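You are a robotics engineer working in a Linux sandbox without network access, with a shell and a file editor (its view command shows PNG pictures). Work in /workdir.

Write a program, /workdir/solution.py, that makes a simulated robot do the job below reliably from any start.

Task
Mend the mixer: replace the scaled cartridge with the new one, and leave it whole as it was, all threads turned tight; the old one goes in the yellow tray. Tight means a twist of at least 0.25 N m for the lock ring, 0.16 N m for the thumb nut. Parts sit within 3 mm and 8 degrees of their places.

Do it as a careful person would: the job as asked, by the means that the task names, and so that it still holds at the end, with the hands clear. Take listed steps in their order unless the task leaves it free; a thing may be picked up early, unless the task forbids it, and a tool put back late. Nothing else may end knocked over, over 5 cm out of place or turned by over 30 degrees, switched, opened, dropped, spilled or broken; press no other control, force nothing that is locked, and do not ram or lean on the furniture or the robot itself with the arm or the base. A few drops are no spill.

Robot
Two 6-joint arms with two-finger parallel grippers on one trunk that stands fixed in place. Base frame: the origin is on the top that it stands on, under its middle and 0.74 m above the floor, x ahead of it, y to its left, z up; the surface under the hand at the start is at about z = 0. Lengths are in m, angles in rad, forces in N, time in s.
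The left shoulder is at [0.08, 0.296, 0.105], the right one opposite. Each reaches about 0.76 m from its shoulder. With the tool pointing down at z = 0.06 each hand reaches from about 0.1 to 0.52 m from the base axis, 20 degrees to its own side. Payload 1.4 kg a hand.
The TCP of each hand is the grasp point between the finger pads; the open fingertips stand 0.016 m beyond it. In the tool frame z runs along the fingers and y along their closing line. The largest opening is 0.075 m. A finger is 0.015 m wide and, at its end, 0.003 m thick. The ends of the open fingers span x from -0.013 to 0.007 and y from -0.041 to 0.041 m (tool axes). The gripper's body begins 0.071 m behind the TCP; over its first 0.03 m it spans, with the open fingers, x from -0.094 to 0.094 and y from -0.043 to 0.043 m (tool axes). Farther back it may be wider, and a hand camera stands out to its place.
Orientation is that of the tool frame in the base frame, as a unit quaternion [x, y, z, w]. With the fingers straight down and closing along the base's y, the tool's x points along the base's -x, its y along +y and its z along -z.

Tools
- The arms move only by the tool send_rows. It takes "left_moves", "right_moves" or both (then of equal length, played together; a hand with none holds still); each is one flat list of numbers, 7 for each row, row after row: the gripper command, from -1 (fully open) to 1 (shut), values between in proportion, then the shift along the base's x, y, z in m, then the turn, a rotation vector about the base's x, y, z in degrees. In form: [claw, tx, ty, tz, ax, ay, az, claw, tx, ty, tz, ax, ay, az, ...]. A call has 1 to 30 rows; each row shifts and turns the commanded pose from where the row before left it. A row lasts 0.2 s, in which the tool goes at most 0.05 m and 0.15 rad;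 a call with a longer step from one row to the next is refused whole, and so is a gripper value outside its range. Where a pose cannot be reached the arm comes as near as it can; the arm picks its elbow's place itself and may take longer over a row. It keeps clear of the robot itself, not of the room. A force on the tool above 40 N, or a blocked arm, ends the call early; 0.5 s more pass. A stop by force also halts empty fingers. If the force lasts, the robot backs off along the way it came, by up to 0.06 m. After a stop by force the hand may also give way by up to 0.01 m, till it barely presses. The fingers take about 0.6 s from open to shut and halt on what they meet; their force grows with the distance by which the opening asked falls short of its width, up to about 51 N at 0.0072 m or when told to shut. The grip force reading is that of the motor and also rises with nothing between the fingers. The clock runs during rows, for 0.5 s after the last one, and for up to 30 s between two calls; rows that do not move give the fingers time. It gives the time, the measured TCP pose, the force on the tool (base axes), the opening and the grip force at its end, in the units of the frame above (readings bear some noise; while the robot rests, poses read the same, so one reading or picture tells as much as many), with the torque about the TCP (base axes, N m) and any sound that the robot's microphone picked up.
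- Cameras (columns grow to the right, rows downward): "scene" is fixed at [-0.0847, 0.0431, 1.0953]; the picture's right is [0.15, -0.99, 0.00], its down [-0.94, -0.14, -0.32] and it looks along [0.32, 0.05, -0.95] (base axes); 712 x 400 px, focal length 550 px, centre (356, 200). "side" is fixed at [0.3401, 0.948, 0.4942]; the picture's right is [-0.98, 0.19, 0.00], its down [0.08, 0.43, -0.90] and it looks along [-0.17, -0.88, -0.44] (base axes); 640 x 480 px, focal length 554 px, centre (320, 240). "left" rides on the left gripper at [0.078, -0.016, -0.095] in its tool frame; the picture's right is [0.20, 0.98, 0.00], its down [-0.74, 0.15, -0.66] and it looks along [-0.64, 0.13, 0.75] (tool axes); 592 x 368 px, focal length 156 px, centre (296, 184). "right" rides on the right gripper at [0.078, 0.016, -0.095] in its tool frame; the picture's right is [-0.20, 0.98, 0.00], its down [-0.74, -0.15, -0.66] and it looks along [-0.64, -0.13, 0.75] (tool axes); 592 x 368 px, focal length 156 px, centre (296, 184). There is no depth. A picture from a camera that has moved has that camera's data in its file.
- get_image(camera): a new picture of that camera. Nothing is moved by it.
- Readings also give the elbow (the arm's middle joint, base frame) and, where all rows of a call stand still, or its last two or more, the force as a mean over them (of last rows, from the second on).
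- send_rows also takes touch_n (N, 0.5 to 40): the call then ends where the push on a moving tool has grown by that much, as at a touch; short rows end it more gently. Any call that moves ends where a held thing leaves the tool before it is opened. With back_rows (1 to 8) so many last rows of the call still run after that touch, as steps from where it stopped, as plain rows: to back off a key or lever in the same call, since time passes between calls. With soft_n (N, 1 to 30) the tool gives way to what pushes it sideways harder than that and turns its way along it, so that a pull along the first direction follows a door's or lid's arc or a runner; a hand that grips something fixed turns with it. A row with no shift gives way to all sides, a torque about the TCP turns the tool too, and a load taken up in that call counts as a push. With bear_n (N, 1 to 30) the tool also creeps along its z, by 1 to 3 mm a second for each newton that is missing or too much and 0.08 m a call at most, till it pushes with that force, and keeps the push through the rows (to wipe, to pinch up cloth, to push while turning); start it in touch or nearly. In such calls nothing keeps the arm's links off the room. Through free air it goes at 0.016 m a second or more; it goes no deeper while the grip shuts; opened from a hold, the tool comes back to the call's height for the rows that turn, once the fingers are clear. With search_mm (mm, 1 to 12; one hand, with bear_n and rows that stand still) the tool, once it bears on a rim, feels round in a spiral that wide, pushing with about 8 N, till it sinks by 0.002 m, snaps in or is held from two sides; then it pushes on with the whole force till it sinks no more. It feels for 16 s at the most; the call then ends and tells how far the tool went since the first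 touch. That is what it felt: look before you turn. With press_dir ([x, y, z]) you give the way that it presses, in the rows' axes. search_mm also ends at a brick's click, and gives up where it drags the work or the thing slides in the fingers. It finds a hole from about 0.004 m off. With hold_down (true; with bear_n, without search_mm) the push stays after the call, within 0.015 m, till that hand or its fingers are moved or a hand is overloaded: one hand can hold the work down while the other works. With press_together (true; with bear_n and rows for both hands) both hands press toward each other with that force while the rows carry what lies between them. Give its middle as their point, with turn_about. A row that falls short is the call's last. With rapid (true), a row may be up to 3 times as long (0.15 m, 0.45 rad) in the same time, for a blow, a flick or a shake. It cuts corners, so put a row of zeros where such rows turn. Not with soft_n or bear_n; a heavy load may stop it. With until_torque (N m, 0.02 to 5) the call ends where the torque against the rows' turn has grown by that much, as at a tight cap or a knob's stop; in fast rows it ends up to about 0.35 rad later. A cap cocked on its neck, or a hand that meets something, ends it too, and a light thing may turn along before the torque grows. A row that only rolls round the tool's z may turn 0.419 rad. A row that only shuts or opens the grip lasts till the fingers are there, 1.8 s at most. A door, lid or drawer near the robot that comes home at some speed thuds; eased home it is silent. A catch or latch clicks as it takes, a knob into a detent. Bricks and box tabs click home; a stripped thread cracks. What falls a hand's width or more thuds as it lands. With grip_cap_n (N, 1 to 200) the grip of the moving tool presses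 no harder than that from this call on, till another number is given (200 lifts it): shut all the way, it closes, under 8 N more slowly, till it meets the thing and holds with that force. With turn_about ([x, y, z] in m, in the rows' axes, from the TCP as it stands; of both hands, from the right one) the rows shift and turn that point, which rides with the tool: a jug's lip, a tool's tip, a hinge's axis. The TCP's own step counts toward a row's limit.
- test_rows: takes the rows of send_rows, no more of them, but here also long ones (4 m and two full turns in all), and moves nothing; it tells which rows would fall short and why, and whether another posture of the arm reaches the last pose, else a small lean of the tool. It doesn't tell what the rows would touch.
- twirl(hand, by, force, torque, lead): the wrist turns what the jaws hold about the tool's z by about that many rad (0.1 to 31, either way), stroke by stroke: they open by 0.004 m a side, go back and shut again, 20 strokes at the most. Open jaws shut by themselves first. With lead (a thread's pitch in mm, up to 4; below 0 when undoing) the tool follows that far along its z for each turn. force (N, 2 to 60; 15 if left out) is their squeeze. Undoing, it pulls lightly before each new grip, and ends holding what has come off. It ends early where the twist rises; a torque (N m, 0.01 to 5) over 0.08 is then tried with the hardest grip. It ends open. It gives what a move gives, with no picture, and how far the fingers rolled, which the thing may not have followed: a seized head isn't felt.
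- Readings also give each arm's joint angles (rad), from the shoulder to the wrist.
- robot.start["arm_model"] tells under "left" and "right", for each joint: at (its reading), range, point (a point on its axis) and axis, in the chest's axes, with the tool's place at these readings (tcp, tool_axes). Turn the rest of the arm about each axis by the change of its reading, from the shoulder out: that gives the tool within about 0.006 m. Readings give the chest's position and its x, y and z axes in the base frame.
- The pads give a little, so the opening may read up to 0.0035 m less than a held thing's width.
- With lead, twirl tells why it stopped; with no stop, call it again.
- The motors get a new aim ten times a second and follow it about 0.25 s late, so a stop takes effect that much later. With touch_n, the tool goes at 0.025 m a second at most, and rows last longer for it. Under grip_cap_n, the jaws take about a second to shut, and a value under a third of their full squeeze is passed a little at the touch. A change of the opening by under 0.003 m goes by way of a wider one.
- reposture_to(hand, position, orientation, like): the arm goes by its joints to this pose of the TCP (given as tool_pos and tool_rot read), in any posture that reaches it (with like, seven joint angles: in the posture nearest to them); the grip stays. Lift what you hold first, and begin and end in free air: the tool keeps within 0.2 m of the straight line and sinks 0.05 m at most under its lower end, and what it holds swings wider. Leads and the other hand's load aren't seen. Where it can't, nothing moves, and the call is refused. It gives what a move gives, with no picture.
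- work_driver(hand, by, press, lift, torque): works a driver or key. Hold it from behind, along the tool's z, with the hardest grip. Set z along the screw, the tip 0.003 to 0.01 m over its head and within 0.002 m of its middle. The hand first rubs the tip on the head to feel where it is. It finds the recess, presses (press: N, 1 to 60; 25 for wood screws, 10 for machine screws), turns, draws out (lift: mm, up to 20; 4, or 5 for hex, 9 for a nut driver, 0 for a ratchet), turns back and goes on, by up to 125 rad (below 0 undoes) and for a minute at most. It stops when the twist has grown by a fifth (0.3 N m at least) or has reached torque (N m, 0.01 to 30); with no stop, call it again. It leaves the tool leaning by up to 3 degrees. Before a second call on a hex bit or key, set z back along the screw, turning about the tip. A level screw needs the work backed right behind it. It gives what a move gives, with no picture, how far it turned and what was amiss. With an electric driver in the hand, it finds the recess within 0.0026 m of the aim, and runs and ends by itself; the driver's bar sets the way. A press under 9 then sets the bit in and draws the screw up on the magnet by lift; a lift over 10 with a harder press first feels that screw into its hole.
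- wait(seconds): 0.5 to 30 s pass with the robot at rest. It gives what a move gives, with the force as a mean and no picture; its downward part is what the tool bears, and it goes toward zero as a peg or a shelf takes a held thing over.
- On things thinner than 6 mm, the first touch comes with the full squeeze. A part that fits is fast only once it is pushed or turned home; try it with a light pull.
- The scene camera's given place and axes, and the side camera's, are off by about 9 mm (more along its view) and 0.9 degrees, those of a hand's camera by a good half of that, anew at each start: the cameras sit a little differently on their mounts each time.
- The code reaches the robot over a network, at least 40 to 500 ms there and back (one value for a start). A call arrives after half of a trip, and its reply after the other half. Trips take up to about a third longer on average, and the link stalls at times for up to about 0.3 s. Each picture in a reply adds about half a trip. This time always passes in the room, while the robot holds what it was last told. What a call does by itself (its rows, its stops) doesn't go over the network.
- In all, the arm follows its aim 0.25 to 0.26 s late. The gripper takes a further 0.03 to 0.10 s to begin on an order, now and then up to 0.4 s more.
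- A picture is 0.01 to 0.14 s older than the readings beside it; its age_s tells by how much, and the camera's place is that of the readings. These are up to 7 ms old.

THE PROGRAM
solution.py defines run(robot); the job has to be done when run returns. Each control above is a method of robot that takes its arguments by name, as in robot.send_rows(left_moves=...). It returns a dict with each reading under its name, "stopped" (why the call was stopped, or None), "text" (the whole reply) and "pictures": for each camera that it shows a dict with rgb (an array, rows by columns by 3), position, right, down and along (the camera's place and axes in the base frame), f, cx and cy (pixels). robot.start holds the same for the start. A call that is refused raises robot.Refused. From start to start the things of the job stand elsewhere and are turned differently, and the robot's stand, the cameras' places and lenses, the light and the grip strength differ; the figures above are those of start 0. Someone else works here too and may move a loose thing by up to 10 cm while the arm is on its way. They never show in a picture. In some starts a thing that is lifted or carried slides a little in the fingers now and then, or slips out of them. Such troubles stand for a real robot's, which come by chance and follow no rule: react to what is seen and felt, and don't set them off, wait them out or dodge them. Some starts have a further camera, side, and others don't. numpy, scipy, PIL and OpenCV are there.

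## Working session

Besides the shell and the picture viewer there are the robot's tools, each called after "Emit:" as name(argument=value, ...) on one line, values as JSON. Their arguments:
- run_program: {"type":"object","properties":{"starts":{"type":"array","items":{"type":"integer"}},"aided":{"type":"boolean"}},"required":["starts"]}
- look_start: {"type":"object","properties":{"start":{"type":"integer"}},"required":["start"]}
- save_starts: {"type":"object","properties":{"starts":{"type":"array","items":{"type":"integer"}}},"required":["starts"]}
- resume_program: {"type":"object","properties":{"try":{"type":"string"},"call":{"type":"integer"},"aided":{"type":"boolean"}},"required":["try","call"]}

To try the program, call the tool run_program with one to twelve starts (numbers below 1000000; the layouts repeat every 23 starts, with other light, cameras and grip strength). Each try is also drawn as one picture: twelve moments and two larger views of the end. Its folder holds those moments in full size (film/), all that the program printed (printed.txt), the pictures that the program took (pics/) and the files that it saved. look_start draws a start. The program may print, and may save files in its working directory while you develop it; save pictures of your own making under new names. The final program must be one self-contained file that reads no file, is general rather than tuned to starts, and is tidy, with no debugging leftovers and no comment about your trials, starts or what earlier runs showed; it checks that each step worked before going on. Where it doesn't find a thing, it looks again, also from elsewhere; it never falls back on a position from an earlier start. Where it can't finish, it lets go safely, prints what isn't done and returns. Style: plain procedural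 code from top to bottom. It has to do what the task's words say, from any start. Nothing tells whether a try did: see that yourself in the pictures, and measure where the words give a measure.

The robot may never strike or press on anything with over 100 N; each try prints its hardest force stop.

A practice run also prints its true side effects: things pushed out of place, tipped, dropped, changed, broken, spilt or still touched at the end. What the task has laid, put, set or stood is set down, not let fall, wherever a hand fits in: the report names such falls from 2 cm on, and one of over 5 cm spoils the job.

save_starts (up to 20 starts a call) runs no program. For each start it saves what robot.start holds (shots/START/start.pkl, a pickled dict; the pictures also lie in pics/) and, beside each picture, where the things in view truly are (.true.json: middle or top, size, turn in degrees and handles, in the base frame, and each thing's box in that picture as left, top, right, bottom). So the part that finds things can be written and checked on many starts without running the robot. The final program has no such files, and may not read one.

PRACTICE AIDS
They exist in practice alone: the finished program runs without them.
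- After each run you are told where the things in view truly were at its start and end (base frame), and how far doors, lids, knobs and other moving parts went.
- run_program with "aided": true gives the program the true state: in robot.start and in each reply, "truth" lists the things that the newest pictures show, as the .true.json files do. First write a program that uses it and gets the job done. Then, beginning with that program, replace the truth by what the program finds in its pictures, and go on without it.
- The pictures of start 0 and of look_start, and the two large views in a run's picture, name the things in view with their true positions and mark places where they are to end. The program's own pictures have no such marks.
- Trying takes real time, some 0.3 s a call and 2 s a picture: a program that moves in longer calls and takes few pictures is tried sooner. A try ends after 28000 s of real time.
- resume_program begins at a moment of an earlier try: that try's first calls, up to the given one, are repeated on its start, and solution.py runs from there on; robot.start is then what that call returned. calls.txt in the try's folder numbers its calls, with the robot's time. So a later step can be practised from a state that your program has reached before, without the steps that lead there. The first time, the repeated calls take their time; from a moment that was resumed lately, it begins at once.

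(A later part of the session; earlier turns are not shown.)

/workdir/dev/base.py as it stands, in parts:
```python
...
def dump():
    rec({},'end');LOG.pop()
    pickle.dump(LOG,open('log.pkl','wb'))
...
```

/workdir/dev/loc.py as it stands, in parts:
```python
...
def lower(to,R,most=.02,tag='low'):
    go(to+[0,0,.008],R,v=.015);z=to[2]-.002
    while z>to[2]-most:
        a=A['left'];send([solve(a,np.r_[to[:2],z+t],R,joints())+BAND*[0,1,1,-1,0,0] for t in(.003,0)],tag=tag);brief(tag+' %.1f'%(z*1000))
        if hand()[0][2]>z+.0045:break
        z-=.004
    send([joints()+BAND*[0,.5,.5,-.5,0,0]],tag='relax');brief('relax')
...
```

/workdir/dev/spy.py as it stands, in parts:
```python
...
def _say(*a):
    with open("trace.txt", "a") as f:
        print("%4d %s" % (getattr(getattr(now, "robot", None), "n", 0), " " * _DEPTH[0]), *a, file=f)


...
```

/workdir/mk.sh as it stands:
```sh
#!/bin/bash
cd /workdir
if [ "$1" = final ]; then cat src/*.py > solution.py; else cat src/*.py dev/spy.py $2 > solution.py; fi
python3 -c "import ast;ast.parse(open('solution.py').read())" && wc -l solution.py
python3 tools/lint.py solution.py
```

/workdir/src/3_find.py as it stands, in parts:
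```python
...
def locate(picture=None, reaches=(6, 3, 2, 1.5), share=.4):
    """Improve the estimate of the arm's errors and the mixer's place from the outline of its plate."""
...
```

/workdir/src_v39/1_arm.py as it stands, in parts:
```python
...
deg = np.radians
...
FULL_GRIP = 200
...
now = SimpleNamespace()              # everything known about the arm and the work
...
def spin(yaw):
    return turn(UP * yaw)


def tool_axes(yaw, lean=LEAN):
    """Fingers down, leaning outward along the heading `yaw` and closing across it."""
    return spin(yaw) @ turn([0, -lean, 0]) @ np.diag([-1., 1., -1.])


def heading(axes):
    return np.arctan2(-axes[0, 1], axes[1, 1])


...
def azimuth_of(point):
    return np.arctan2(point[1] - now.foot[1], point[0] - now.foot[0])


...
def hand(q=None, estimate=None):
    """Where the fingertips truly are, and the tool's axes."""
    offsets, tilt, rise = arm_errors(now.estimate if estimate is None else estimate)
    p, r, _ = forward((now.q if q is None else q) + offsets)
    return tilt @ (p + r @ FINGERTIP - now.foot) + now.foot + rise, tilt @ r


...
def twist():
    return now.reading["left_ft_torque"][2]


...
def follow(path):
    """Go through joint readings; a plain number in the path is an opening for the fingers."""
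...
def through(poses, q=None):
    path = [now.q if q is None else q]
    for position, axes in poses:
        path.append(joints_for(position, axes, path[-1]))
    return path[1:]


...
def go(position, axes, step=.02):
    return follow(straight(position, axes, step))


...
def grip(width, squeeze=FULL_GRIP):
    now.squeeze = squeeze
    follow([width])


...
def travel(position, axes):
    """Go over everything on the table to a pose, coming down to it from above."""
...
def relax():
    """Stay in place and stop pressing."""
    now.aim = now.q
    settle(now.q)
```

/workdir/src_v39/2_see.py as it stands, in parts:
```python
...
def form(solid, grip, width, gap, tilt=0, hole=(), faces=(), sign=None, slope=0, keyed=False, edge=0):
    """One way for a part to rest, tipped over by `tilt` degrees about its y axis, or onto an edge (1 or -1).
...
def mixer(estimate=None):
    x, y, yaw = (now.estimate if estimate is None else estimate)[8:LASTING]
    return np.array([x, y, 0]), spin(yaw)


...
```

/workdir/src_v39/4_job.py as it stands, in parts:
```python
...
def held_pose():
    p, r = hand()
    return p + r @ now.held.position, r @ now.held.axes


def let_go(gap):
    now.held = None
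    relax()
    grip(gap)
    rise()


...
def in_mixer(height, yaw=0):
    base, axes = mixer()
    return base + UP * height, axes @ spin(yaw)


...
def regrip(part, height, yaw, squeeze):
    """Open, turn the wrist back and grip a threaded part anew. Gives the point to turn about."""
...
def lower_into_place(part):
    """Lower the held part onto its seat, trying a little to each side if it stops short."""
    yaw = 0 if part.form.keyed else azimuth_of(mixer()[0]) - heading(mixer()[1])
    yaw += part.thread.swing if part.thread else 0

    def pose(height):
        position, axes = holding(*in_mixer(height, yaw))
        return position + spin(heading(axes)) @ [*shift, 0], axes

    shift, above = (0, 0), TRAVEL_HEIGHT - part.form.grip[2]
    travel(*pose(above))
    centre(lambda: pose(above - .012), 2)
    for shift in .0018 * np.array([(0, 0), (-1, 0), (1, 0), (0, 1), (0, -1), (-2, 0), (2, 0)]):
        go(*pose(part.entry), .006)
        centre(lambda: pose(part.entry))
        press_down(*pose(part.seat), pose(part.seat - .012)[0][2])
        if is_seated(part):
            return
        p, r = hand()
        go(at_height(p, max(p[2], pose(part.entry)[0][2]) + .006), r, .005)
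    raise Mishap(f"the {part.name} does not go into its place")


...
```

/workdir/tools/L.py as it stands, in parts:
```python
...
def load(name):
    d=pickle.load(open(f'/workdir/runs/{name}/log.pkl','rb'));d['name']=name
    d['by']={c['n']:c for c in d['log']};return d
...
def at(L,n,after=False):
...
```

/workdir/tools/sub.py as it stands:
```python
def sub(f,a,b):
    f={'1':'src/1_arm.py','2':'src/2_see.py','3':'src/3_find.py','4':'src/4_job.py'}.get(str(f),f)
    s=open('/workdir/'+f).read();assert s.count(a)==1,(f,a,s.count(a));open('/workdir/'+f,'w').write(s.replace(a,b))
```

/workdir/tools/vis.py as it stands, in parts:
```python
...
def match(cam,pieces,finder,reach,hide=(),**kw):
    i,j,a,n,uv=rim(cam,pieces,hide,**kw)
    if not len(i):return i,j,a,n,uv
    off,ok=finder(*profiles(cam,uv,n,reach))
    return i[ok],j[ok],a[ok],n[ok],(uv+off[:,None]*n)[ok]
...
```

Emit:
run_program(starts=[3001,3002,3003,3004,3005,3006,3007,3008,3009,3010,3011,3012])

```text
start 3001: the program ran to its end; ended at 1197 s after 698 calls; force stops 0; side effects: none; picture: runs/040_start3001/film.png
truly, at the start (base frame, m): new cartridge middle [0.271, 0.016, 0.043], turned -73.0 degrees; mixer handle middle [0.308, 0.15, 0.136], turned -90.0 degrees; cover dome middle [0.34, 0.15, 0.109], turned -90.0 degrees; thumb nut middle [0.34, 0.15, 0.154], turned -90.0 degrees; yellow tray top [0.224, -0.082, 0.004], turned 175.0 degrees; scrap tray middle [0.224, -0.082, 0.013], turned 175.0 degrees; leaflet middle [0.488, 0.545, 0.133], turned -104.0 degrees
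truly, at the end (base frame, m): new cartridge middle [0.339, 0.15, 0.113], turned -89.0 degrees; mixer handle middle [0.309, 0.15, 0.136], turned -89.0 degrees; cover dome middle [0.34, 0.15, 0.109], turned -90.0 degrees; thumb nut middle [0.34, 0.15, 0.154], turned -16.0 degrees; scaled cartridge middle [0.224, -0.082, 0.047], turned -130.0 degrees; yellow tray top [0.224, -0.082, 0.004], turned 175.0 degrees; leaflet middle [0.488, 0.545, 0.133], turned -104.0 degrees; scrap tray middle [0.224, -0.082, 0.013], turned 175.0 degrees
The mixer is mended.

start 3002: the program ran to its end; ended at 1297 s after 725 calls; force stops 0; side effects: none; picture: runs/040_start3002/film.png
truly, at the start (base frame, m): new cartridge middle [0.245, -0.127, 0.043], turned 129.0 degrees; mixer handle middle [0.308, 0.15, 0.136], turned -90.0 degrees; cover dome middle [0.34, 0.15, 0.109], turned -90.0 degrees; thumb nut middle [0.34, 0.15, 0.154], turned -90.0 degrees; yellow tray top [0.387, -0.093, 0.004], turned -106.0 degrees; leaflet middle [0.57, 0.364, 0.133], turned -94.0 degrees; scrap tray middle [0.387, -0.093, 0.013], turned -106.0 degrees
truly, at the end (base frame, m): mixer handle middle [0.309, 0.149, 0.136], turned -89.0 degrees; cover dome middle [0.34, 0.15, 0.109], turned -90.0 degrees; thumb nut middle [0.34, 0.15, 0.154], turned -19.0 degrees; scaled cartridge middle [0.384, -0.095, 0.047], turned -112.0 degrees; yellow tray top [0.387, -0.093, 0.004], turned -106.0 degrees
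The mixer is mended.

start 3003: the program ran to its end; ended at 1240 s after 726 calls; force stops 0; side effects: none; picture: runs/040_start3003/film.png
truly, at the start (base frame, m): new cartridge middle [0.224, 0.08, 0.043], turned -60.0 degrees; mixer handle middle [0.308, 0.15, 0.136], turned -90.0 degrees; cover dome middle [0.34, 0.15, 0.109], turned -90.0 degrees; thumb nut middle [0.34, 0.15, 0.154], turned -90.0 degrees; yellow tray top [0.233, -0.097, 0.004], turned -88.0 degrees; scrap tray middle [0.233, -0.097, 0.013], turned -88.0 degrees; leaflet middle [0.495, 0.545, 0.133], turned -92.0 degrees
truly, at the end (base frame, m): new cartridge middle [0.339, 0.15, 0.113], turned -86.0 degrees; mixer handle middle [0.309, 0.149, 0.136], turned -87.0 degrees; cover dome middle [0.34, 0.15, 0.109], turned -95.0 degrees; thumb nut middle [0.34, 0.15, 0.154], turned -23.0 degrees; scaled cartridge middle [0.233, -0.1, 0.047], turned -129.0 degrees; yellow tray top [0.233, -0.097, 0.004], turned -88.0 degrees; leaflet middle [0.495, 0.545, 0.133], turned -92.0 degrees; scrap tray middle [0.233, -0.097, 0.013], turned -88.0 degrees
The mixer is mended.

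start 3004: the program ran to its end; ended at 1430 s after 786 calls; force stops 0; side effects: none; picture: runs/040_start3004/film.png
truly, at the start (base frame, m): new cartridge middle [0.199, 0.108, 0.043], turned -35.0 degrees; mixer handle middle [0.308, 0.15, 0.136], turned -90.0 degrees; cover dome middle [0.34, 0.15, 0.109], turned -90.0 degrees; thumb nut middle [0.34, 0.15, 0.154], turned -90.0 degrees; yellow tray top [0.177, -0.081, 0.004], turned -177.0 degrees; leaflet middle [0.546, 0.505, 0.133], turned -105.0 degrees; scrap tray middle [0.177, -0.081, 0.013], turned -177.0 degrees
truly, at the end (base frame, m): new cartridge middle [0.338, 0.15, 0.113], turned -88.0 degrees; mixer handle middle [0.309, 0.15, 0.136], turned -89.0 degrees; cover dome middle [0.34, 0.15, 0.109], turned -92.0 degrees; thumb nut middle [0.34, 0.15, 0.154], turned 91.0 degrees; scaled cartridge middle [0.178, -0.081, 0.047], turned -135.0 degrees; yellow tray top [0.177, -0.081, 0.004], turned -177.0 degrees; leaflet middle [0.546, 0.505, 0.133], turned -105.0 degrees; scrap tray middle [0.177, -0.081, 0.013], turned -177.0 degrees
Mishap: the thumb nut slipped out of the fingers.
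Mishap: the thumb nut slipped out of the fingers.
The mixer is mended.

start 3005: the program ran to its end; ended at 1307 s after 710 calls; force stops 0; side effects: none; picture: runs/040_start3005/film.png
truly, at the start (base frame, m): new cartridge middle [0.192, 0.104, 0.043], turned 73.0 degrees; mixer handle middle [0.308, 0.15, 0.136], turned -90.0 degrees; cover dome middle [0.34, 0.15, 0.109], turned -90.0 degrees; thumb nut middle [0.34, 0.15, 0.154], turned -90.0 degrees; yellow tray top [0.336, -0.122, 0.004], turned -89.0 degrees; scrap tray middle [0.336, -0.122, 0.013], turned -89.0 degrees; leaflet middle [0.656, 0.384, 0.133], turned -94.0 degrees
truly, at the end (base frame, m): new cartridge middle [0.339, 0.15, 0.113], turned -92.0 degrees; mixer handle middle [0.309, 0.15, 0.136], turned -92.0 degrees; cover dome middle [0.34, 0.15, 0.109], turned -92.0 degrees; thumb nut middle [0.34, 0.15, 0.154], turned -16.0 degrees; scaled cartridge middle [0.337, -0.123, 0.047], turned -119.0 degrees; yellow tray top [0.336, -0.122, 0.004], turned -89.0 degrees; scrap tray middle [0.336, -0.122, 0.013], turned -89.0 degrees
The mixer is mended.

start 3006: the program ran to its end; ended at 1304 s after 774 calls; force stops 0; side effects: none; picture: runs/040_start3006/film.png
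truly, at the start (base frame, m): new cartridge middle [0.225, 0.051, 0.043], turned 17.0 degrees; mixer handle middle [0.308, 0.15, 0.136], turned -90.0 degrees; cover dome middle [0.34, 0.15, 0.109], turned -90.0 degrees; thumb nut middle [0.34, 0.15, 0.154], turned -90.0 degrees; yellow tray top [0.245, -0.128, 0.004], turned 111.0 degrees; scrap tray middle [0.245, -0.128, 0.013], turned 111.0 degrees; leaflet middle [0.652, 0.427, 0.133], turned -90.0 degrees
truly, at the end (base frame, m): new cartridge middle [0.338, 0.15, 0.113], turned -94.0 degrees; mixer handle middle [0.308, 0.151, 0.136], turned -92.0 degrees; cover dome middle [0.34, 0.15, 0.109], turned -91.0 degrees; thumb nut middle [0.34, 0.15, 0.154], turned -18.0 degrees; scaled cartridge middle [0.245, -0.126, 0.047], turned -129.0 degrees; yellow tray top [0.245, -0.128, 0.004], turned 111.0 degrees; scrap tray middle [0.245, -0.128, 0.013], turned 111.0 degrees
The mixer is mended.

start 3007: the program ran to its end; ended at 1325 s after 730 calls; force stops 0; side effects: none; picture: runs/040_start3007/film.png
truly, at the start (base frame, m): new cartridge middle [0.244, 0.122, 0.043], turned -11.0 degrees; mixer handle middle [0.308, 0.15, 0.136], turned -90.0 degrees; cover dome middle [0.34, 0.15, 0.109], turned -90.0 degrees; thumb nut middle [0.34, 0.15, 0.154], turned -90.0 degrees; yellow tray top [0.29, -0.178, 0.004], turned -92.0 degrees; scrap tray middle [0.29, -0.178, 0.013], turned -92.0 degrees; leaflet middle [0.631, 0.365, 0.133], turned -86.0 degrees
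truly, at the end (base frame, m): new cartridge middle [0.338, 0.15, 0.113], turned -88.0 degrees; mixer handle middle [0.308, 0.149, 0.136], turned -88.0 degrees; cover dome middle [0.34, 0.15, 0.109], turned -91.0 degrees; thumb nut middle [0.34, 0.15, 0.154], turned -18.0 degrees; scaled cartridge middle [0.298, -0.175, 0.047], turned -124.0 degrees; yellow tray top [0.29, -0.178, 0.004], turned -92.0 degrees; scrap tray middle [0.29, -0.178, 0.013], turned -92.0 degrees
The mixer is mended.

start 3008: the program ran to its end; ended at 1420 s after 770 calls; force stops 0; side effects: none; picture: runs/040_start3008/film.png
truly, at the start (base frame, m): new cartridge middle [0.229, 0.058, 0.043], turned 152.0 degrees; mixer handle middle [0.308, 0.15, 0.136], turned -90.0 degrees; cover dome middle [0.34, 0.15, 0.109], turned -90.0 degrees; thumb nut middle [0.34, 0.15, 0.154], turned -90.0 degrees; yellow tray top [0.338, -0.129, 0.004], turned -96.0 degrees; scrap tray middle [0.338, -0.129, 0.013], turned -96.0 degrees; leaflet middle [0.608, 0.369, 0.133], turned -106.0 degrees
truly, at the end (base frame, m): new cartridge middle [0.339, 0.15, 0.113], turned -90.0 degrees; mixer handle middle [0.309, 0.15, 0.136], turned -91.0 degrees; cover dome middle [0.34, 0.15, 0.109], turned -95.0 degrees; thumb nut middle [0.34, 0.15, 0.154], turned -12.0 degrees; scaled cartridge middle [0.346, -0.132, 0.047], turned -118.0 degrees; yellow tray top [0.338, -0.129, 0.004], turned -96.0 degrees; scrap tray middle [0.338, -0.129, 0.013], turned -96.0 degrees
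The mixer is mended.

start 3009: the program ran to its end; ended at 1366 s after 785 calls; force stops 0; side effects: none; picture: runs/040_start3009/film.png
truly, at the start (base frame, m): new cartridge middle [0.188, -0.01, 0.043], turned 117.0 degrees; mixer handle middle [0.308, 0.15, 0.136], turned -90.0 degrees; cover dome middle [0.34, 0.15, 0.109], turned -90.0 degrees; thumb nut middle [0.34, 0.15, 0.154], turned -90.0 degrees; yellow tray top [0.26, -0.167, 0.004], turned -58.0 degrees; scrap tray middle [0.26, -0.167, 0.013], turned -58.0 degrees; leaflet middle [0.607, 0.407, 0.133], turned -79.0 degrees
truly, at the end (base frame, m): new cartridge middle [0.339, 0.15, 0.113], turned -89.0 degrees; mixer handle middle [0.309, 0.15, 0.136], turned -90.0 degrees; cover dome middle [0.34, 0.15, 0.109], turned -92.0 degrees; thumb nut middle [0.34, 0.15, 0.154], turned -22.0 degrees; scaled cartridge middle [0.255, -0.163, 0.047], turned -129.0 degrees; yellow tray top [0.26, -0.167, 0.004], turned -58.0 degrees; scrap tray middle [0.26, -0.167, 0.013], turned -58.0 degrees
The mixer is mended.

start 3010: the program ran to its end; ended at 1549 s after 855 calls; force stops 0; side effects: none; picture: runs/040_start3010/film.png
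truly, at the start (base frame, m): new cartridge middle [0.191, -0.061, 0.043], turned -66.0 degrees; mixer handle middle [0.308, 0.15, 0.136], turned -90.0 degrees; cover dome middle [0.34, 0.15, 0.109], turned -90.0 degrees; thumb nut middle [0.34, 0.15, 0.154], turned -90.0 degrees; yellow tray top [0.356, -0.067, 0.004], turned -129.0 degrees; leaflet middle [0.569, 0.373, 0.133], turned -86.0 degrees; scrap tray middle [0.356, -0.067, 0.013], turned -129.0 degrees
truly, at the end (base frame, m): new cartridge middle [0.339, 0.15, 0.113], turned -93.0 degrees; mixer handle middle [0.309, 0.15, 0.136], turned -91.0 degrees; cover dome middle [0.34, 0.15, 0.109], turned -90.0 degrees; thumb nut middle [0.34, 0.15, 0.154], turned -22.0 degrees; scaled cartridge middle [0.363, -0.071, 0.047], turned -113.0 degrees; yellow tray top [0.356, -0.067, 0.004], turned -129.0 degrees
The mixer is mended.

start 3011: the program ran to its end; ended at 1379 s after 743 calls; force stops 0; side effects: none; picture: runs/040_start3011/film.png
truly, at the start (base frame, m): new cartridge middle [0.2, -0.112, 0.043], turned -21.0 degrees; mixer handle middle [0.208, 0.1, 0.136], turned -90.0 degrees; cover dome middle [0.24, 0.1, 0.109], turned -90.0 degrees; thumb nut middle [0.24, 0.1, 0.154], turned -90.0 degrees; yellow tray top [0.367, -0.223, 0.004], turned -64.0 degrees; scrap tray middle [0.367, -0.223, 0.013], turned -64.0 degrees; leaflet middle [0.448, 0.475, 0.133], turned -88.0 degrees
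truly, at the end (base frame, m): mixer handle middle [0.209, 0.101, 0.136], turned -93.0 degrees; cover dome middle [0.24, 0.1, 0.109], turned -90.0 degrees; thumb nut middle [0.24, 0.1, 0.154], turned -17.0 degrees; scaled cartridge middle [0.37, -0.215, 0.047], turned -104.0 degrees; yellow tray top [0.367, -0.223, 0.004], turned -64.0 degrees; leaflet middle [0.448, 0.475, 0.133], turned -88.0 degrees; scrap tray middle [0.367, -0.223, 0.013], turned -64.0 degrees
The mixer is mended.

start 3012: the program ran to its end; ended at 1527 s after 817 calls; force stops 0; side effects: none; picture: runs/040_start3012/film.png
truly, at the start (base frame, m): new cartridge middle [0.234, -0.081, 0.043], turned -74.0 degrees; mixer handle middle [0.208, 0.1, 0.136], turned -90.0 degrees; cover dome middle [0.24, 0.1, 0.109], turned -90.0 degrees; thumb nut middle [0.24, 0.1, 0.154], turned -90.0 degrees; yellow tray top [0.361, -0.145, 0.004], turned -54.0 degrees; leaflet middle [0.408, 0.455, 0.133], turned -84.0 degrees; scrap tray middle [0.361, -0.145, 0.013], turned -54.0 degrees
truly, at the end (base frame, m): new cartridge middle [0.238, 0.1, 0.113], turned -88.0 degrees; mixer handle middle [0.209, 0.099, 0.136], turned -88.0 degrees; cover dome middle [0.24, 0.1, 0.109], turned -94.0 degrees; thumb nut middle [0.24, 0.1, 0.154], turned -27.0 degrees; scaled cartridge middle [0.362, -0.138, 0.047], turned -96.0 degrees; yellow tray top [0.361, -0.145, 0.004], turned -54.0 degrees; leaflet middle [0.408, 0.455, 0.133], turned -84.0 degrees; scrap tray middle [0.361, -0.145, 0.013], turned -54.0 degrees
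Mishap: the lock ring slipped out of the fingers.
The mixer is mended.
```

View /workdir/runs/040_start3010/film.png

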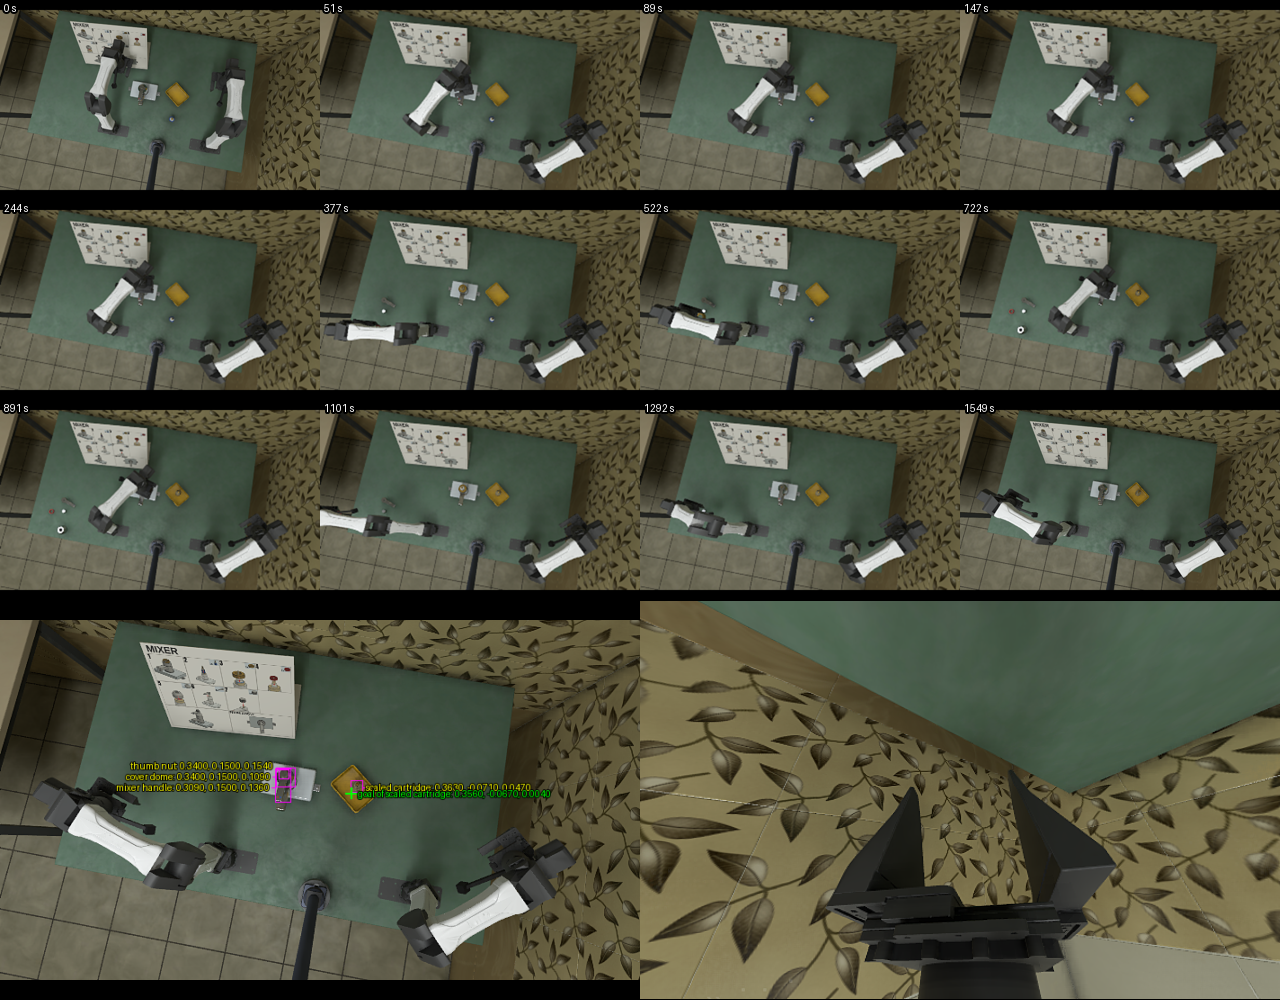

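```bash
cd /workdir; cp solution.py final_v39.py; ls runs/040_start3010; sed -n 300,312p runs/040_start3010/calls.txt | cut -c1-250; ls runs/040_start3010/pics | wc -l;  ls runs/040_start3010/pics | tail -3
```

```text
calls.txt
film
film.png
pics
printed.txt
solution.py
300 592.7 s get_image
301 596.9 s send_rows
302 597.9 s reposture_to
303 598.1 s get_image
304 601.2 s send_rows
305 601.5 s get_image
306 606.4 s send_rows
307 606.6 s get_image
308 609.9 s send_rows
309 610.2 s get_image
310 612.7 s send_rows
311 613.7 s reposture_to
312 614.0 s get_image
356
914_left.png
915_left.json
915_left.png
```

```bash
cd /workdir && cat > tools/phase.py <<'E'
"""where the pictures of a final-build run were taken: M mixer, S store, o other"""
import glob,json,sys,numpy as np
for d in sorted(sum([glob.glob(f'/workdir/runs/{a}*') for a in sys.argv[1:]],[])):
    out=[]
    for f in sorted(glob.glob(d+'/pics/*_left.json'),key=lambda f:int(f.split('/')[-1].split('_')[0])):
        j=json.load(open(f));p=np.array(j['position']);al=np.array(j['along'])
        az=np.degrees(np.arctan2(p[1]-.3,p[0]-.06))
        k=('S' if az>55 else 'M')
        k=k.lower() if p[2]<.22 else k
        if out and out[-1][0]==k:out[-1][1]+=1
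        else:out.append([k,1])
    print(d[-4:],' '.join(f'{k}{n}' for k,n in out))
E
cat runs/040_start3010/pics/915_left.json | head -c 600; echo; python3 tools/phase.py 040
```

```text
{"position": [0.2165, 0.1259, 0.2826], "right": [-0.3075, 0.9499, -0.056], "down": [0.573, 0.2317, 0.7861], "along": [0.7597, 0.2097, -0.6156], "f": 156.0, "cx": 296.0, "cy": 184.0, "age_s": 0.027}
3001 m1 S2 M24 S1 M2 m1 S1 m2 S1 M1 m1 S1 m8 S2 M2 m2 M1 m5 M4 S1 s5 M4 m7 S1 s5 M5 S1 s5 M2 m2 S1 s5 M5 S1 s5 M21
3002 m1 S2 M25 S1 M2 m2 S1 m3 S1 M1 m1 S1 m8 S2 M2 m2 M5 m4 M5 S1 s5 M2 m8 S1 s5 M3 S1 s5 M2 m3 S1 s2 m1 s2 M4 S1 s5 M23
3003 m1 S2 M24 S1 M2 m2 S1 m3 S1 M1 m1 S1 m8 S3 M2 m2 M1 m5 M3 S1 s5 M2 m8 S1 s5 M3 S1 s5 M2 m3 S1 s5 M8 S1 s5 M19
3004 M1 S2 M27 S2 s3 S1 s5 S1 M2 m1 S1 m2 S1 M1 m1 S1 m8 S2 M2 m2 M1 m5 M5 S1 s5 M2 m8 S1 s5 M4 S1 s5 M2 m2 S1 s5 M5 S1 s5 S1 s3 S1 s5 M20
3005 m1 S4 M24 S1 M2 m2 S1 m2 S1 M1 m2 S1 m8 S2 M2 m3 M1 m5 M5 S1 s5 M2 m10 S1 s5 M4 S1 s5 M2 m2 S1 s2 m1 s2 M5 S1 s5 M20
3006 m1 S2 M24 S1 M2 m2 S1 m2 S1 M1 m1 S1 m8 S2 M2 m2 M1 m5 M5 S1 s3 S2 M1 S2 M3 s3 M11 m7 S1 s5 M3 S1 s5 M2 m3 S1 s2 m1 s2 M5 S1 s5 M21
3007 m1 S2 M24 S1 M2 m2 S1 m3 S1 M1 m1 S1 m8 S2 M2 m4 M1 m5 S2 s5 M5 S1 s5 M2 m9 S1 s5 M4 S1 s5 M2 m2 S1 s5 M5 S1 s5 M19
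3008 m1 S2 M24 S1 M2 m2 S1 m3 S1 M1 m2 S1 m8 S2 M1 m3 M1 m5 M5 S1 s5 M2 m16 S1 s3 S1 s5 M5 S1 s5 M2 m3 S1 s5 M7 S1 s5 M21
3009 m1 S2 M24 S1 M2 m2 S1 M1 m2 S1 M1 m1 S2 m8 S2 M3 m3 M1 m5 M5 S1 s5 M2 m22 S1 s5 M4 S1 s5 M2 m1 S1 s2 m1 s2 M5 S1 s5 M20
3010 m1 S2 M25 S1 M2 m2 S1 M1 m2 S1 M1 m2 S2 m8 S2 M3 m3 M1 m5 M5 S1 s5 M2 m27 S1 s5 S2 M2 S1 M3 s3 M4 S1 s5 M2 m3 S1 s2 m1 s2 M5 S1 s5 M21
3011 M1 S2 M24 S1 M2 m2 S1 m3 S1 M1 m2 S1 m8 S2 M1 m4 M1 m5 M5 S1 s5 M8 m7 S1 s5 M8 S1 s5 M2 m3 S1 s5 M5 S1 s5 M20
3012 M1 S2 M25 S1 M2 m2 S1 m3 S1 M1 m2 S1 m8 M1 m2 S4 s3 S1 s5 S3 M1 m4 M2 m5 M4 S1 s5 M2 m9 S1 s2 m1 s2 M5 S1 s5 M2 m3 S1 s5 M8 S1 s5 M20
```

```bash
cd /workdir && cat tools/ins.py; cat > tools/bias.py <<'E'
"""bias of the held part's estimated place at the mixer: regress on mixer frame and hand frame"""
exec(open('/workdir/tools/L.py').read())
NM={"old cartridge": "scaled cartridge", "handle": "mixer handle"}
CEN={"new cartridge": [-.00135, 0, .043], "lock ring": [0, 0, .008], "limit collar": [0, 0, .0045],"cover dome": [0, 0, .0165], "handle": [-.032, 0, .01], "thumb nut": [0, 0, .008]}
rows=[]
for name in sorted(os.path.basename(os.path.dirname(p)) for a in sys.argv[1:] for p in glob.glob(f'/workdir/runs/{a}*/log.pkl')):
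    L=load(name);m=np.round([t for t in L['start']['truth'] if t['name']=='cover dome'][0]['centre'],2)*[1,1,0]
    for c in L['log']:
        if 'picture' in c and 'lower_into_place' in c['stack'] and c['before'][0]['held']:
            pn=c['before'][0]['held']['part'];t=[t for t in c.get('truth',[]) if t['name']==NM.get(pn,pn)]
            if not t or t[0]['tilt']>3: continue
            at(L,c['n'],True)
            if not now.held: continue
            p,r=held_pose();e=(t[0]['centre']-m)-(p+r@CEN[pn]-mixer()[0])
            rows.append((name,pn,heading(hand()[1]),azimuth_of(mixer()[0]),p[2],*e))
pickle.dump(rows,open('/workdir/v/bias.pkl','wb'))
for pn in CEN:
    R=[r for r in rows if r[1]==pn];names=sorted({r[0] for r in R})
    E=np.array([np.mean([r[2:] for r in R if r[0]==n],0) for n in names])
    H=np.array([e[3:]@spin(e[0]) for e in E]);A=np.array([e[3:]@spin(e[1]) for e in E])
    print(pn.ljust(14),len(E),'heading %.0f'%np.degrees(E[:,0].mean()),'world',(1000*E[:,3:].mean(0)).round(2),'sd',(1000*E[:,3:].std(0)).round(2),'hand',(1000*H.mean(0)).round(2)[:2],(1000*H.std(0)).round(2)[:2],'radial',(1000*A.mean(0)).round(2)[:2])
E
python3 tools/bias.py 030 038 039
```

```text
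exec(open('/workdir/tools/L.py').read())
NM={"old cartridge": "scaled cartridge", "handle": "mixer handle"}
CEN={"new cartridge": [-.00135, 0, .043], "lock ring": [0, 0, .008], "limit collar": [0, 0, .0045],"cover dome": [0, 0, .0165], "handle": [-.032, 0, .01], "thumb nut": [0, 0, .008]}
want=sys.argv[1].split(',')
for name in sorted(os.path.basename(os.path.dirname(p)) for a in sys.argv[2:] for p in glob.glob(f'/workdir/runs/{a}*/log.pkl')):
    L=load(name);log=L['log'];m=np.round([t for t in L['start']['truth'] if t['name']=='cover dome'][0]['centre'],2)*[1,1,0]
    for i,c in enumerate(log[:-1]):
        if 'lower_into_place' in c['stack'] and 'press_down' in c['stack'] and 'is_seated' not in c['stack'] and 'press_down' not in log[i-1]['stack']:
            pn=c['before'][0]['held']['part']
            if not any(w in pn for w in want):continue
            j=i
            while 'press_down' in log[j+1]['stack'] and 'is_seated' not in log[j+1]['stack']:j+=1
            out=[]
            for k in range(i-1,j+1):
                at(L,log[k]['n'],True)
                if not now.held:break
                t=truth(L,log[k]['n'])[NM.get(pn,pn)];R=spin(heading(hand()[1]));p,ax=held_pose()
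                tr=np.array(t['centre'])-spin(deg(t['yaw']+90))@CEN[pn]-m
                out.append('%s/%s'%(((p-mixer()[0])@R*1000).round(1).tolist(),(tr@R*1000).round(1).tolist()))
            print(name[4:],pn[:6],log[i]['n'],'OK ' if log[j]['n'] and held_pose()[0][2]<rest_height(now.held.part)+.003 else 'no ',' '.join(out[:1]+out[1:][-2:]).replace(', ',','))
new cartridge  34 heading -30 world [-0.49 -0.05 -1.17] sd [0.61 0.49 0.93] hand [-0.29 -0.12] [0.79 0.36] radial [-0.39 -0.27]
lock ring      33 heading 50 world [-0.43  0.11 -0.66] sd [0.66 0.66 0.96] hand [-0.2  0.4] [0.88 0.31] radial [-0.43 -0.12]
limit collar   32 heading -30 world [-0.19 -0.08 -0.27] sd [0.74 0.55 0.65] hand [-0.14 -0.15] [0.86 0.33] radial [-0.14 -0.15]
cover dome     32 heading -30 world [ 0.61 -0.51  0.27] sd [0.8  0.52 0.74] hand [ 0.79 -0.15] [0.89 0.31] radial [ 0.79 -0.15]
handle         29 heading 0 world [ 0.45  0.41 -0.67] sd [0.99 0.44 0.84] hand [0.45 0.4 ] [0.99 0.44] radial [0.18 0.54]
thumb nut      32 heading 25 world [-0.42  0.19  0.07] sd [0.68 0.52 0.47] hand [-0.32  0.37] [0.8  0.28] radial [-0.49 -0.05]
```

```bash
cd /workdir && cat > tools/tries.py <<'E'
import re,sys,glob,collections
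T=collections.defaultdict(list)
for f in sorted(sum([glob.glob(f'/workdir/runs/{a}*/trace.txt') for a in sys.argv[1:]],[])):
    k=0
    for l in open(f):
        m=re.match(r'\s*\d+\s+is_seated (True|False) (\D*) \[',l)
        if m:
            k+=1
            if m[1]=='True':T[m[2]].append(k);k=0
for p,v in T.items():print(p.ljust(14),len(v),sorted(collections.Counter(v).items()))
E
python3 tools/tries.py 030 035 038 039; python3 tools/ins.py ring 030 035 038 | grep " no " | cut -c1-160
```

```text
new cartridge  40 [(1, 37), (3, 2), (4, 1)]
lock ring      39 [(1, 32), (2, 2), (3, 3), (8, 1), (31, 1)]
limit collar   38 [(1, 37), (3, 1)]
cover dome     37 [(1, 33), (2, 3), (8, 1)]
handle         36 [(1, 29), (2, 4), (3, 1), (6, 2)]
thumb nut      36 [(1, 35), (3, 1)]
start16 lock r 349 no  [0.1,-1.1,118.7]/[1.4,-0.1,118.0] [0.0,1.1,104.6]/[0.9,2.0,104.0] [-0.4,1.0,103.0]/[0.9,2.0,104.0]
start19 lock r 358 no  [0.2,0.3,118.3]/[-1.4,0.2,118.0] [0.2,0.8,104.3]/[-1.2,1.6,104.0] [0.4,0.6,103.9]/[-1.2,1.6,104.0]
start19 lock r 374 no  [-1.6,0.9,118.0]/[-4.2,0.6,118.0] [-2.0,1.2,104.2]/[-3.4,1.2,104.0] [-1.6,1.2,103.8]/[-3.4,1.2,104.0]
start22 lock r 363 no  [0.6,-0.1,118.7]/[1.4,0.3,118.0] [0.8,-0.5,105.3]/[0.8,-0.5,105.0] [0.2,-0.3,104.0]/[0.8,-0.5,104.0]
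start22 lock r 379 no  [-2.9,-0.3,118.5]/[-2.2,0.3,118.0] [-2.6,-1.0,105.6]/[-2.8,-0.6,105.0] [-2.0,-1.6,104.7]/[-2.8,-0.6,105.0]
start22 lock r 395 no  [0.1,1.3,117.7]/[0.5,0.8,118.0] [1.2,-1.5,104.5]/[1.7,-1.1,105.0] [0.9,-1.0,103.1]/[1.7,-1.1,103.0]
start22 lock r 411 no  [0.8,0.5,119.0]/[0.5,0.8,118.0] [-0.1,2.4,105.3]/[0.2,2.2,105.0] [-0.3,1.9,104.6]/[0.3,2.2,105.0]
start22 lock r 429 no  [-0.5,-2.2,118.5]/[-0.2,-2.2,118.0] [0.1,-2.8,105.1]/[-0.3,-2.2,105.0] [-0.4,-3.0,105.0]/[-0.3,-2.2,105.0]
start22 lock r 445 no  [-3.5,0.1,118.4]/[-3.1,0.8,118.0] [-3.0,0.0,105.4]/[-3.1,0.8,105.0] [-3.4,-0.2,105.2]/[-3.1,0.8,105.0]
start22 lock r 461 no  [2.1,1.3,118.2]/[2.5,2.0,118.0] [3.0,-0.2,105.0]/[2.8,0.6,105.0] [2.9,-0.5,103.2]/[3.6,0.0,103.0]
start5 lock r 342 no  [0.2,0.2,117.6]/[-2.1,0.7,118.0] [-0.4,1.2,103.9]/[-2.8,1.4,104.0] [0.5,1.4,103.1]/[-1.4,1.4,104.0]
start5 lock r 358 no  [-1.7,-0.6,119.5]/[-5.0,0.6,119.0] [-2.8,-0.7,103.5]/[-3.5,0.7,104.0] [-1.3,-0.1,102.5]/[-3.5,0.7,103.0]
start7 lock r 391 no  [0.6,-0.1,118.8]/[-0.6,0.8,115.0] [-0.0,0.6,108.4]/[-1.1,1.7,105.0] [0.1,0.6,108.1]/[-1.1,1.7,104.0]
start7 lock r 402 no  [-1.5,0.6,118.4]/[-2.8,0.6,115.0] [-1.5,0.4,108.5]/[-2.5,1.9,105.0] [-1.4,0.5,108.1]/[-2.5,1.9,105.0]
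start7 lock r 411 no  [1.5,0.1,119.0]/[0.8,0.6,115.0] [1.3,-0.7,102.1]/[0.0,0.0,98.0] [0.7,-0.9,101.5]/[0.0,0.0,98.0]
start0 lock r 731 no  [-2.7,0.2,118.1]/[-3.5,1.0,117.0] [-1.5,-0.6,106.6]/[-1.4,0.1,106.0] [-1.7,-0.5,105.8]/[-1.4,0.1,106.0]
start0 lock r 774 no  [-0.0,-1.8,118.4]/[-0.1,-1.4,118.0] [0.1,-1.7,107.2]/[-0.1,-1.4,107.0] [-0.7,-2.1,106.7]/[-0.1,-1.4,107.0]
start0 lock r 786 no  [-2.8,0.2,118.7]/[-3.5,1.0,118.0] [-2.8,-0.4,107.8]/[-2.8,0.2,107.0] [-2.7,-0.4,106.9]/[-2.8,0.2,107.0]
start0 lock r 798 no  [3.3,0.5,118.3]/[2.2,0.6,118.0] [2.4,-1.1,108.0]/[2.8,-0.2,108.0] [3.3,-0.8,106.5]/[2.1,-0.9,107.0]
start0 lock r 857 no  [-0.5,-0.4,119.0]/[0.0,0.0,119.0] [0.0,-0.5,107.3]/[0.6,-0.8,107.0] [-0.6,-1.6,107.1]/[0.6,-0.8,107.0]
start0 lock r 931 no  [-3.2,0.8,118.0]/[-3.5,1.0,117.0] [-2.8,-0.4,107.7]/[-2.8,0.2,108.0] [-2.2,-0.5,106.9]/[-1.4,0.1,107.0]
start0 lock r 940 no  [3.0,-0.1,118.2]/[2.8,-0.2,118.0] [3.3,-0.4,110.8]/[2.8,-0.2,110.0] [2.8,-0.4,110.0]/[2.8,-0.2,110.0]
start0 lock r 998 no  [0.4,0.1,119.1]/[0.0,0.0,118.0] [0.3,-1.0,101.2]/[0.0,0.0,100.0] [0.3,-1.1,101.1]/[0.0,0.0,100.0]
start0 lock r 1015 no  [-2.3,0.2,118.8]/[-2.8,0.2,118.0] [-1.1,-1.0,108.3]/[-2.2,-0.5,107.0] [-1.4,-0.8,107.7]/[-2.2,-0.5,107.0]
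start0 lock r 1042 no  [-0.4,2.0,117.9]/[-1.9,2.3,117.0] [0.2,0.6,107.5]/[-1.3,1.5,106.0] [0.2,0.6,106.5]/[-0.6,0.8,106.0]
start0 lock r 1049 no  [0.6,-1.5,118.5]/[-0.1,-1.4,117.0] [0.2,-1.8,107.8]/[-1.5,-1.3,107.0] [0.3,-1.8,107.2]/[-1.5,-1.3,106.0]
start0 lock r 1061 no  [-1.0,-1.0,120.4]/[-2.2,-0.5,119.0] [-0.9,-1.4,108.1]/[-2.2,-0.5,107.0] [-0.5,-1.3,107.5]/[-2.2,-0.5,106.0]
start0 lock r 1072 no  [3.0,-0.2,118.6]/[2.8,-0.2,118.0] [2.9,-1.9,112.9]/[2.7,-1.6,112.0] [3.2,-1.5,111.5]/[2.7,-1.6,110.0]
start0 lock r 1134 no  [-0.1,-0.3,118.9]/[-1.4,0.1,119.0] [0.1,-0.8,106.4]/[-0.8,-0.6,106.0] [0.3,-1.1,106.1]/[-0.8,-0.6,106.0]
start0 lock r 1146 no  [-0.3,-0.1,118.9]/[-1.4,0.1,119.0] [-0.4,-0.6,106.4]/[-1.4,0.1,106.0] [-0.2,-0.7,106.1]/[-1.4,0.1,106.0]
start0 lock r 1170 no  [-0.0,1.9,117.7]/[-1.3,1.5,117.0] [0.5,1.3,106.9]/[-1.3,1.5,107.0] [-0.1,0.7,106.4]/[-0.6,0.8,106.0]
start0 lock r 1181 no  [0.1,-1.4,118.9]/[-1.5,-1.3,119.0] [0.4,-1.7,107.4]/[-0.9,-2.1,107.0] [0.7,-1.9,106.6]/[-0.9,-2.1,107.0]
start0 lock r 1193 no  [-1.1,-1.4,120.3]/[-2.9,-1.2,120.0] [-1.8,-1.0,108.2]/[-3.6,-0.4,108.0] [-0.5,-0.9,106.9]/[-1.4,0.1,107.0]
start0 lock r 1204 no  [3.5,0.4,117.6]/[2.2,0.5,117.0] [3.3,0.4,106.0]/[2.2,0.5,106.0] [3.4,0.3,105.7]/[2.2,0.5,106.0]
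start0 lock r 1284 no  [-2.1,0.3,118.0]/[-2.8,0.2,117.0] [-1.8,-0.1,107.9]/[-2.1,0.9,107.0] [-1.6,-0.2,107.2]/[-2.1,0.9,107.0]
```

```bash
cd /workdir && grep -v "locate\|track\|recognise" runs/035_start0/trace.txt | sed -n '/put_on new cartridge/,/put_on limit/p' | grep -v "stops so far" | cut -c1-170 | awk 'NR<60 || /is_seated True|comes_off|RAISE|hold/' | head -110
```

```text
 576  put_on new cartridge t=994
 576   fetch new cartridge t=994
 580    search new cartridge/0 n=0 share 0.00 score 0.96 x [131.4,70.0,0.0] size 0.000 true-est [1.5,6.1,0.0] yaw 133 tilt 0 age 0
 580    choose_grip [-50.  13.] roll 23
 583    bearing -24 blue 0.02 true [133.0, 14.0]
 583    inspect new cartridge/0 n=71 share 0.76 score 0.00 x [131.8,69.8,0.2] size 0.001 true-est [2.3,5.2,-0.2] yaw 157 tilt 0 age 0
 583    take new cartridge t=1002
 583     choose_grip [-40.  13.] roll 9
 591     close_on True w 0.0187 f 51 hand [132.3,70.2,47.1]
 591     hold [9.9,-0.0,46.2] HELD true-est [-1.9,5.9,0.2] yaw 173 tilt 1 age 0
 592   lower_into_place new cartridge t=1014
 609    press_down True z 75.4 F [0.9, 0.3, 9.8] HELD true-est [0.8,1.7,1.6] yaw 174 tilt 1 age 0
 609    find_slot  t=1031
 618    press_down True z 74.7 F [0.5, -1.4, 10.3] HELD true-est [1.1,1.3,1.4] yaw 174 tilt 4 age 0
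 619    is_seated False new cartridge [0.24, 0.2, 0.119] yaw 64.0 tilt 4 age 0
 626    press_down True z 102.9 F [0.3, -3.2, 8.3] HELD true-est [0.5,1.5,1.1] yaw 174 tilt 1 age 0
 627    is_seated False new cartridge [0.237, 0.203, 0.147] yaw 84.0 tilt 1 age 0
 642    press_down True z 75.4 F [2.4, 0.4, 8.2] HELD true-est [0.2,1.4,1.6] yaw 174 tilt 1 age 0
 642    find_slot  t=1069
 651    press_down True z 74.3 F [1.1, -1.4, 10.4] HELD true-est [1.7,-0.5,1.8] yaw 173 tilt 4 age 0
 652    is_seated False new cartridge [0.24, 0.2, 0.119] yaw 64.0 tilt 4 age 0
 667    press_down True z 75.2 F [0.1, -2.6, 10.0] HELD true-est [0.5,1.3,1.8] yaw 174 tilt 2 age 0
 667    find_slot  t=1101
 676    press_down True z 74.3 F [1.6, -2.7, 11.2] HELD true-est [0.4,1.5,1.8] yaw 173 tilt 4 age 0
 677    is_seated True new cartridge [0.24, 0.201, 0.119] yaw 64.0 tilt 4 age 0
 680   let_go new cartridge [0.24, 0.2, 0.119] yaw 65.0 tilt 3 age 0
 680  put_on lock ring t=1120
 680   fetch lock ring t=1120
 684    search lock ring/0 n=0 share 0.00 score 0.78 x [271.0,704.0,0.0] size 0.000 true-est [-3.5,-1.9,0.0] yaw 0 tilt 0 age 0
 684    choose_grip [60. 13.] roll -2
 691    inspect lock ring/0 n=44 share 0.44 score 0.00 x [267.8,699.8,6.6] size -0.014 true-est [-1.4,-2.9,-6.6] yaw 0 tilt 0 age 0
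 691    take lock ring t=1139
 691     choose_grip [60. 13.] roll -3
 697     press_down True z 6.9 F [0.4, -0.2, 5.6] 
 698     feel_table z 5.9 lowest 6.6 lock ring/0 n=90 share 0.89 score 0.00 x [269.9,698.9,5.9] size 0.005 true-est [1.5,-0.4,-5.9] yaw 0 tilt 0 age 0
 702     close_on True w 0.0470 f 51 hand [269.9,699.2,13.2]
 702     hold [2.6,-0.0,7.5] HELD true-est [1.5,0.3,-5.3] yaw -0 tilt 0 age 0
 703   lower_into_place lock ring t=1156
 717    press_down True z 100.4 F [1.8, 0.0, 9.6] HELD true-est [0.2,0.0,-0.4] yaw -0 tilt 1 age 0
 718    press_down True z 100.2 F [2.0, 0.6, 9.4] HELD true-est [0.1,0.1,-0.2] yaw -0 tilt 2 age 0
 722    comes_off True lock ring [0.24, 0.2, 0.118] yaw 143.0 tilt 1 age 0
 722    is_seated False lock ring [0.24, 0.2, 0.118] yaw 143.0 tilt 1 age 0
 733    press_down True z 105.8 F [0.8, -2.1, 8.9] HELD true-est [0.3,0.5,0.2] yaw -0 tilt 3 age 0
 734    press_down True z 105.8 F [0.8, -2.9, 9.5] HELD true-est [0.4,0.6,0.2] yaw -0 tilt 3 age 0
 735    is_seated False lock ring [0.239, 0.199, 0.114] yaw -58.0 tilt 3 age 0
 744    press_down True z 100.3 F [0.5, -0.9, 8.9] HELD true-est [-0.6,-0.2,-0.3] yaw -0 tilt 2 age 0
 745    press_down True z 100.1 F [2.3, -1.6, 9.7] HELD true-est [-0.3,0.1,-0.1] yaw -0 tilt 3 age 0
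 749    comes_off True lock ring [0.239, 0.201, 0.118] yaw 143.0 tilt 2 age 0
 749    is_seated False lock ring [0.239, 0.201, 0.118] yaw 143.0 tilt 2 age 0
 761    press_down True z 100.3 F [-0.2, -1.2, 9.2] HELD true-est [-0.3,0.6,-0.3] yaw -0 tilt 3 age 0
 762    press_down True z 99.9 F [1.2, -0.1, 9.9] HELD true-est [0.9,0.5,0.1] yaw -0 tilt 3 age 0
 766    comes_off True lock ring [0.239, 0.201, 0.117] yaw 143.0 tilt 2 age 0
 766    is_seated False lock ring [0.239, 0.201, 0.117] yaw 143.0 tilt 2 age 0
 776    press_down True z 106.7 F [3.2, -2.0, 8.2] HELD true-est [0.6,0.5,0.3] yaw -0 tilt 2 age 0
 777    is_seated False lock ring [0.241, 0.199, 0.115] yaw -58.0 tilt 2 age 0
 788    press_down True z 106.9 F [2.8, 1.0, 6.8] HELD true-est [-0.1,0.5,0.1] yaw -0 tilt 2 age 0
 789    is_seated False lock ring [0.238, 0.198, 0.115] yaw -58.0 tilt 2 age 0
 800    press_down True z 106.5 F [1.6, -2.6, 9.6] HELD true-est [-1.2,-0.1,0.5] yaw -0 tilt 2 age 0
 801    is_seated False lock ring [0.242, 0.201, 0.114] yaw -58.0 tilt 3 age 0
 802    RAISE Mishap the lock ring does not go into its place
 847     hold [1.8,0.0,6.0] HELD true-est [3.2,-2.3,-3.0] yaw -0 tilt 0 age 0
 874    comes_off True lock ring [0.239, 0.2, 0.118] yaw 146.0 tilt 0 age 0
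 891    comes_off True lock ring [0.239, 0.201, 0.118] yaw 145.0 tilt 1 age 0
 905    comes_off True lock ring [0.239, 0.2, 0.118] yaw 145.0 tilt 2 age 0
 922    comes_off True lock ring [0.239, 0.2, 0.118] yaw 146.0 tilt 3 age 0
 943    RAISE Mishap the lock ring does not go into its place
 988     hold [0.6,-0.0,6.5] HELD true-est [2.8,-1.4,-1.4] yaw -0 tilt 0 age 0
1006    comes_off True lock ring [0.239, 0.2, 0.117] yaw 148.0 tilt 2 age 0
1034    comes_off True lock ring [0.24, 0.2, 0.118] yaw 148.0 tilt 2 age 0
1075    RAISE Mishap the lock ring does not go into its place
1122     hold [0.2,0.0,5.2] HELD true-est [2.9,-2.9,-0.4] yaw -0 tilt 0 age 0
1166    comes_off True lock ring [0.239, 0.2, 0.118] yaw 151.0 tilt 3 age 0
1211    comes_off True lock ring [0.239, 0.201, 0.12] yaw 150.0 tilt 3 age 0
1212    RAISE Mishap the lock ring does not go into its place
1260     hold [-0.3,0.0,6.0] HELD true-est [3.1,-3.2,0.1] yaw -0 tilt 0 age 0
1278    comes_off True lock ring [0.24, 0.199, 0.119] yaw 154.0 tilt 2 age 0
1305    comes_off False lock ring [0.24, 0.2, 0.106] yaw 154.0 tilt 0 age 0
1305    is_seated True lock ring [0.24, 0.2, 0.106] yaw 154.0 tilt 0 age 0
```

```bash
cd /workdir && cat > dev/x8.py <<'E'


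# ---- experiment: breakaway twist before and after
def _breakaway(part, tag):
    relax()
    middle = azimuth_of(mixer()[0])
    point = regrip(part, part.seat, middle - deg(15), FULL_GRIP)
    out = []
    for yaw in np.arange(middle - deg(14), middle + deg(10), deg(1)):
        follow(through([(point, tool_axes(yaw))]))
        out.append(twist())
    print(tag, part.name, "peak", min(out), "after", np.median(out[-5:]))
    _say("BREAK", tag, part.name, out)
    return point, middle
_screw0 = screw_down
def screw_down(part):
    _screw0(part)
    point, middle = _breakaway(part, "mine")
    for yaw in np.arange(middle + deg(8), middle - deg(60), -deg(2)):
        follow(through([(point, tool_axes(yaw))]))
        if twist() > .1 + part.thread.tight: break
_unscrew0 = unscrew
def unscrew(part):
    grip(part.form.gap)
    middle = azimuth_of(mixer()[0])
    travel(in_mixer(part.seat + .02)[0] + part.form.grip, tool_axes(middle))
    locate()
    go(in_mixer(part.seat)[0] + part.form.grip, tool_axes(middle), .008)
    _breakaway(part, "given")
    let_go(part.form.gap)
    return _unscrew0(part)
E
python3 - <<'E'
exec(open('/workdir/tools/sub.py').read())
sub(4,'''    for shift in .0018 * np.array([(0, 0), (-1, 0), (1, 0), (0, 1), (0, -1), (-2, 0), (2, 0)]):''',
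'''    for shift in .0016 * np.array([(0, 0), (-1, 0), (1, 0), (0, -1), (0, 0), (0, 1), (-2, 0), (2, 0)]):''')
E
./mk.sh dev dev/x8.py; python3 -c "print([s%23 for s in range(2024,2035)])"
```

```text
1758 solution.py
undefined: [] unused: []
call unused locals {'cam'}
[0, 1, 2, 3, 4, 5, 6, 7, 8, 9, 10]
```

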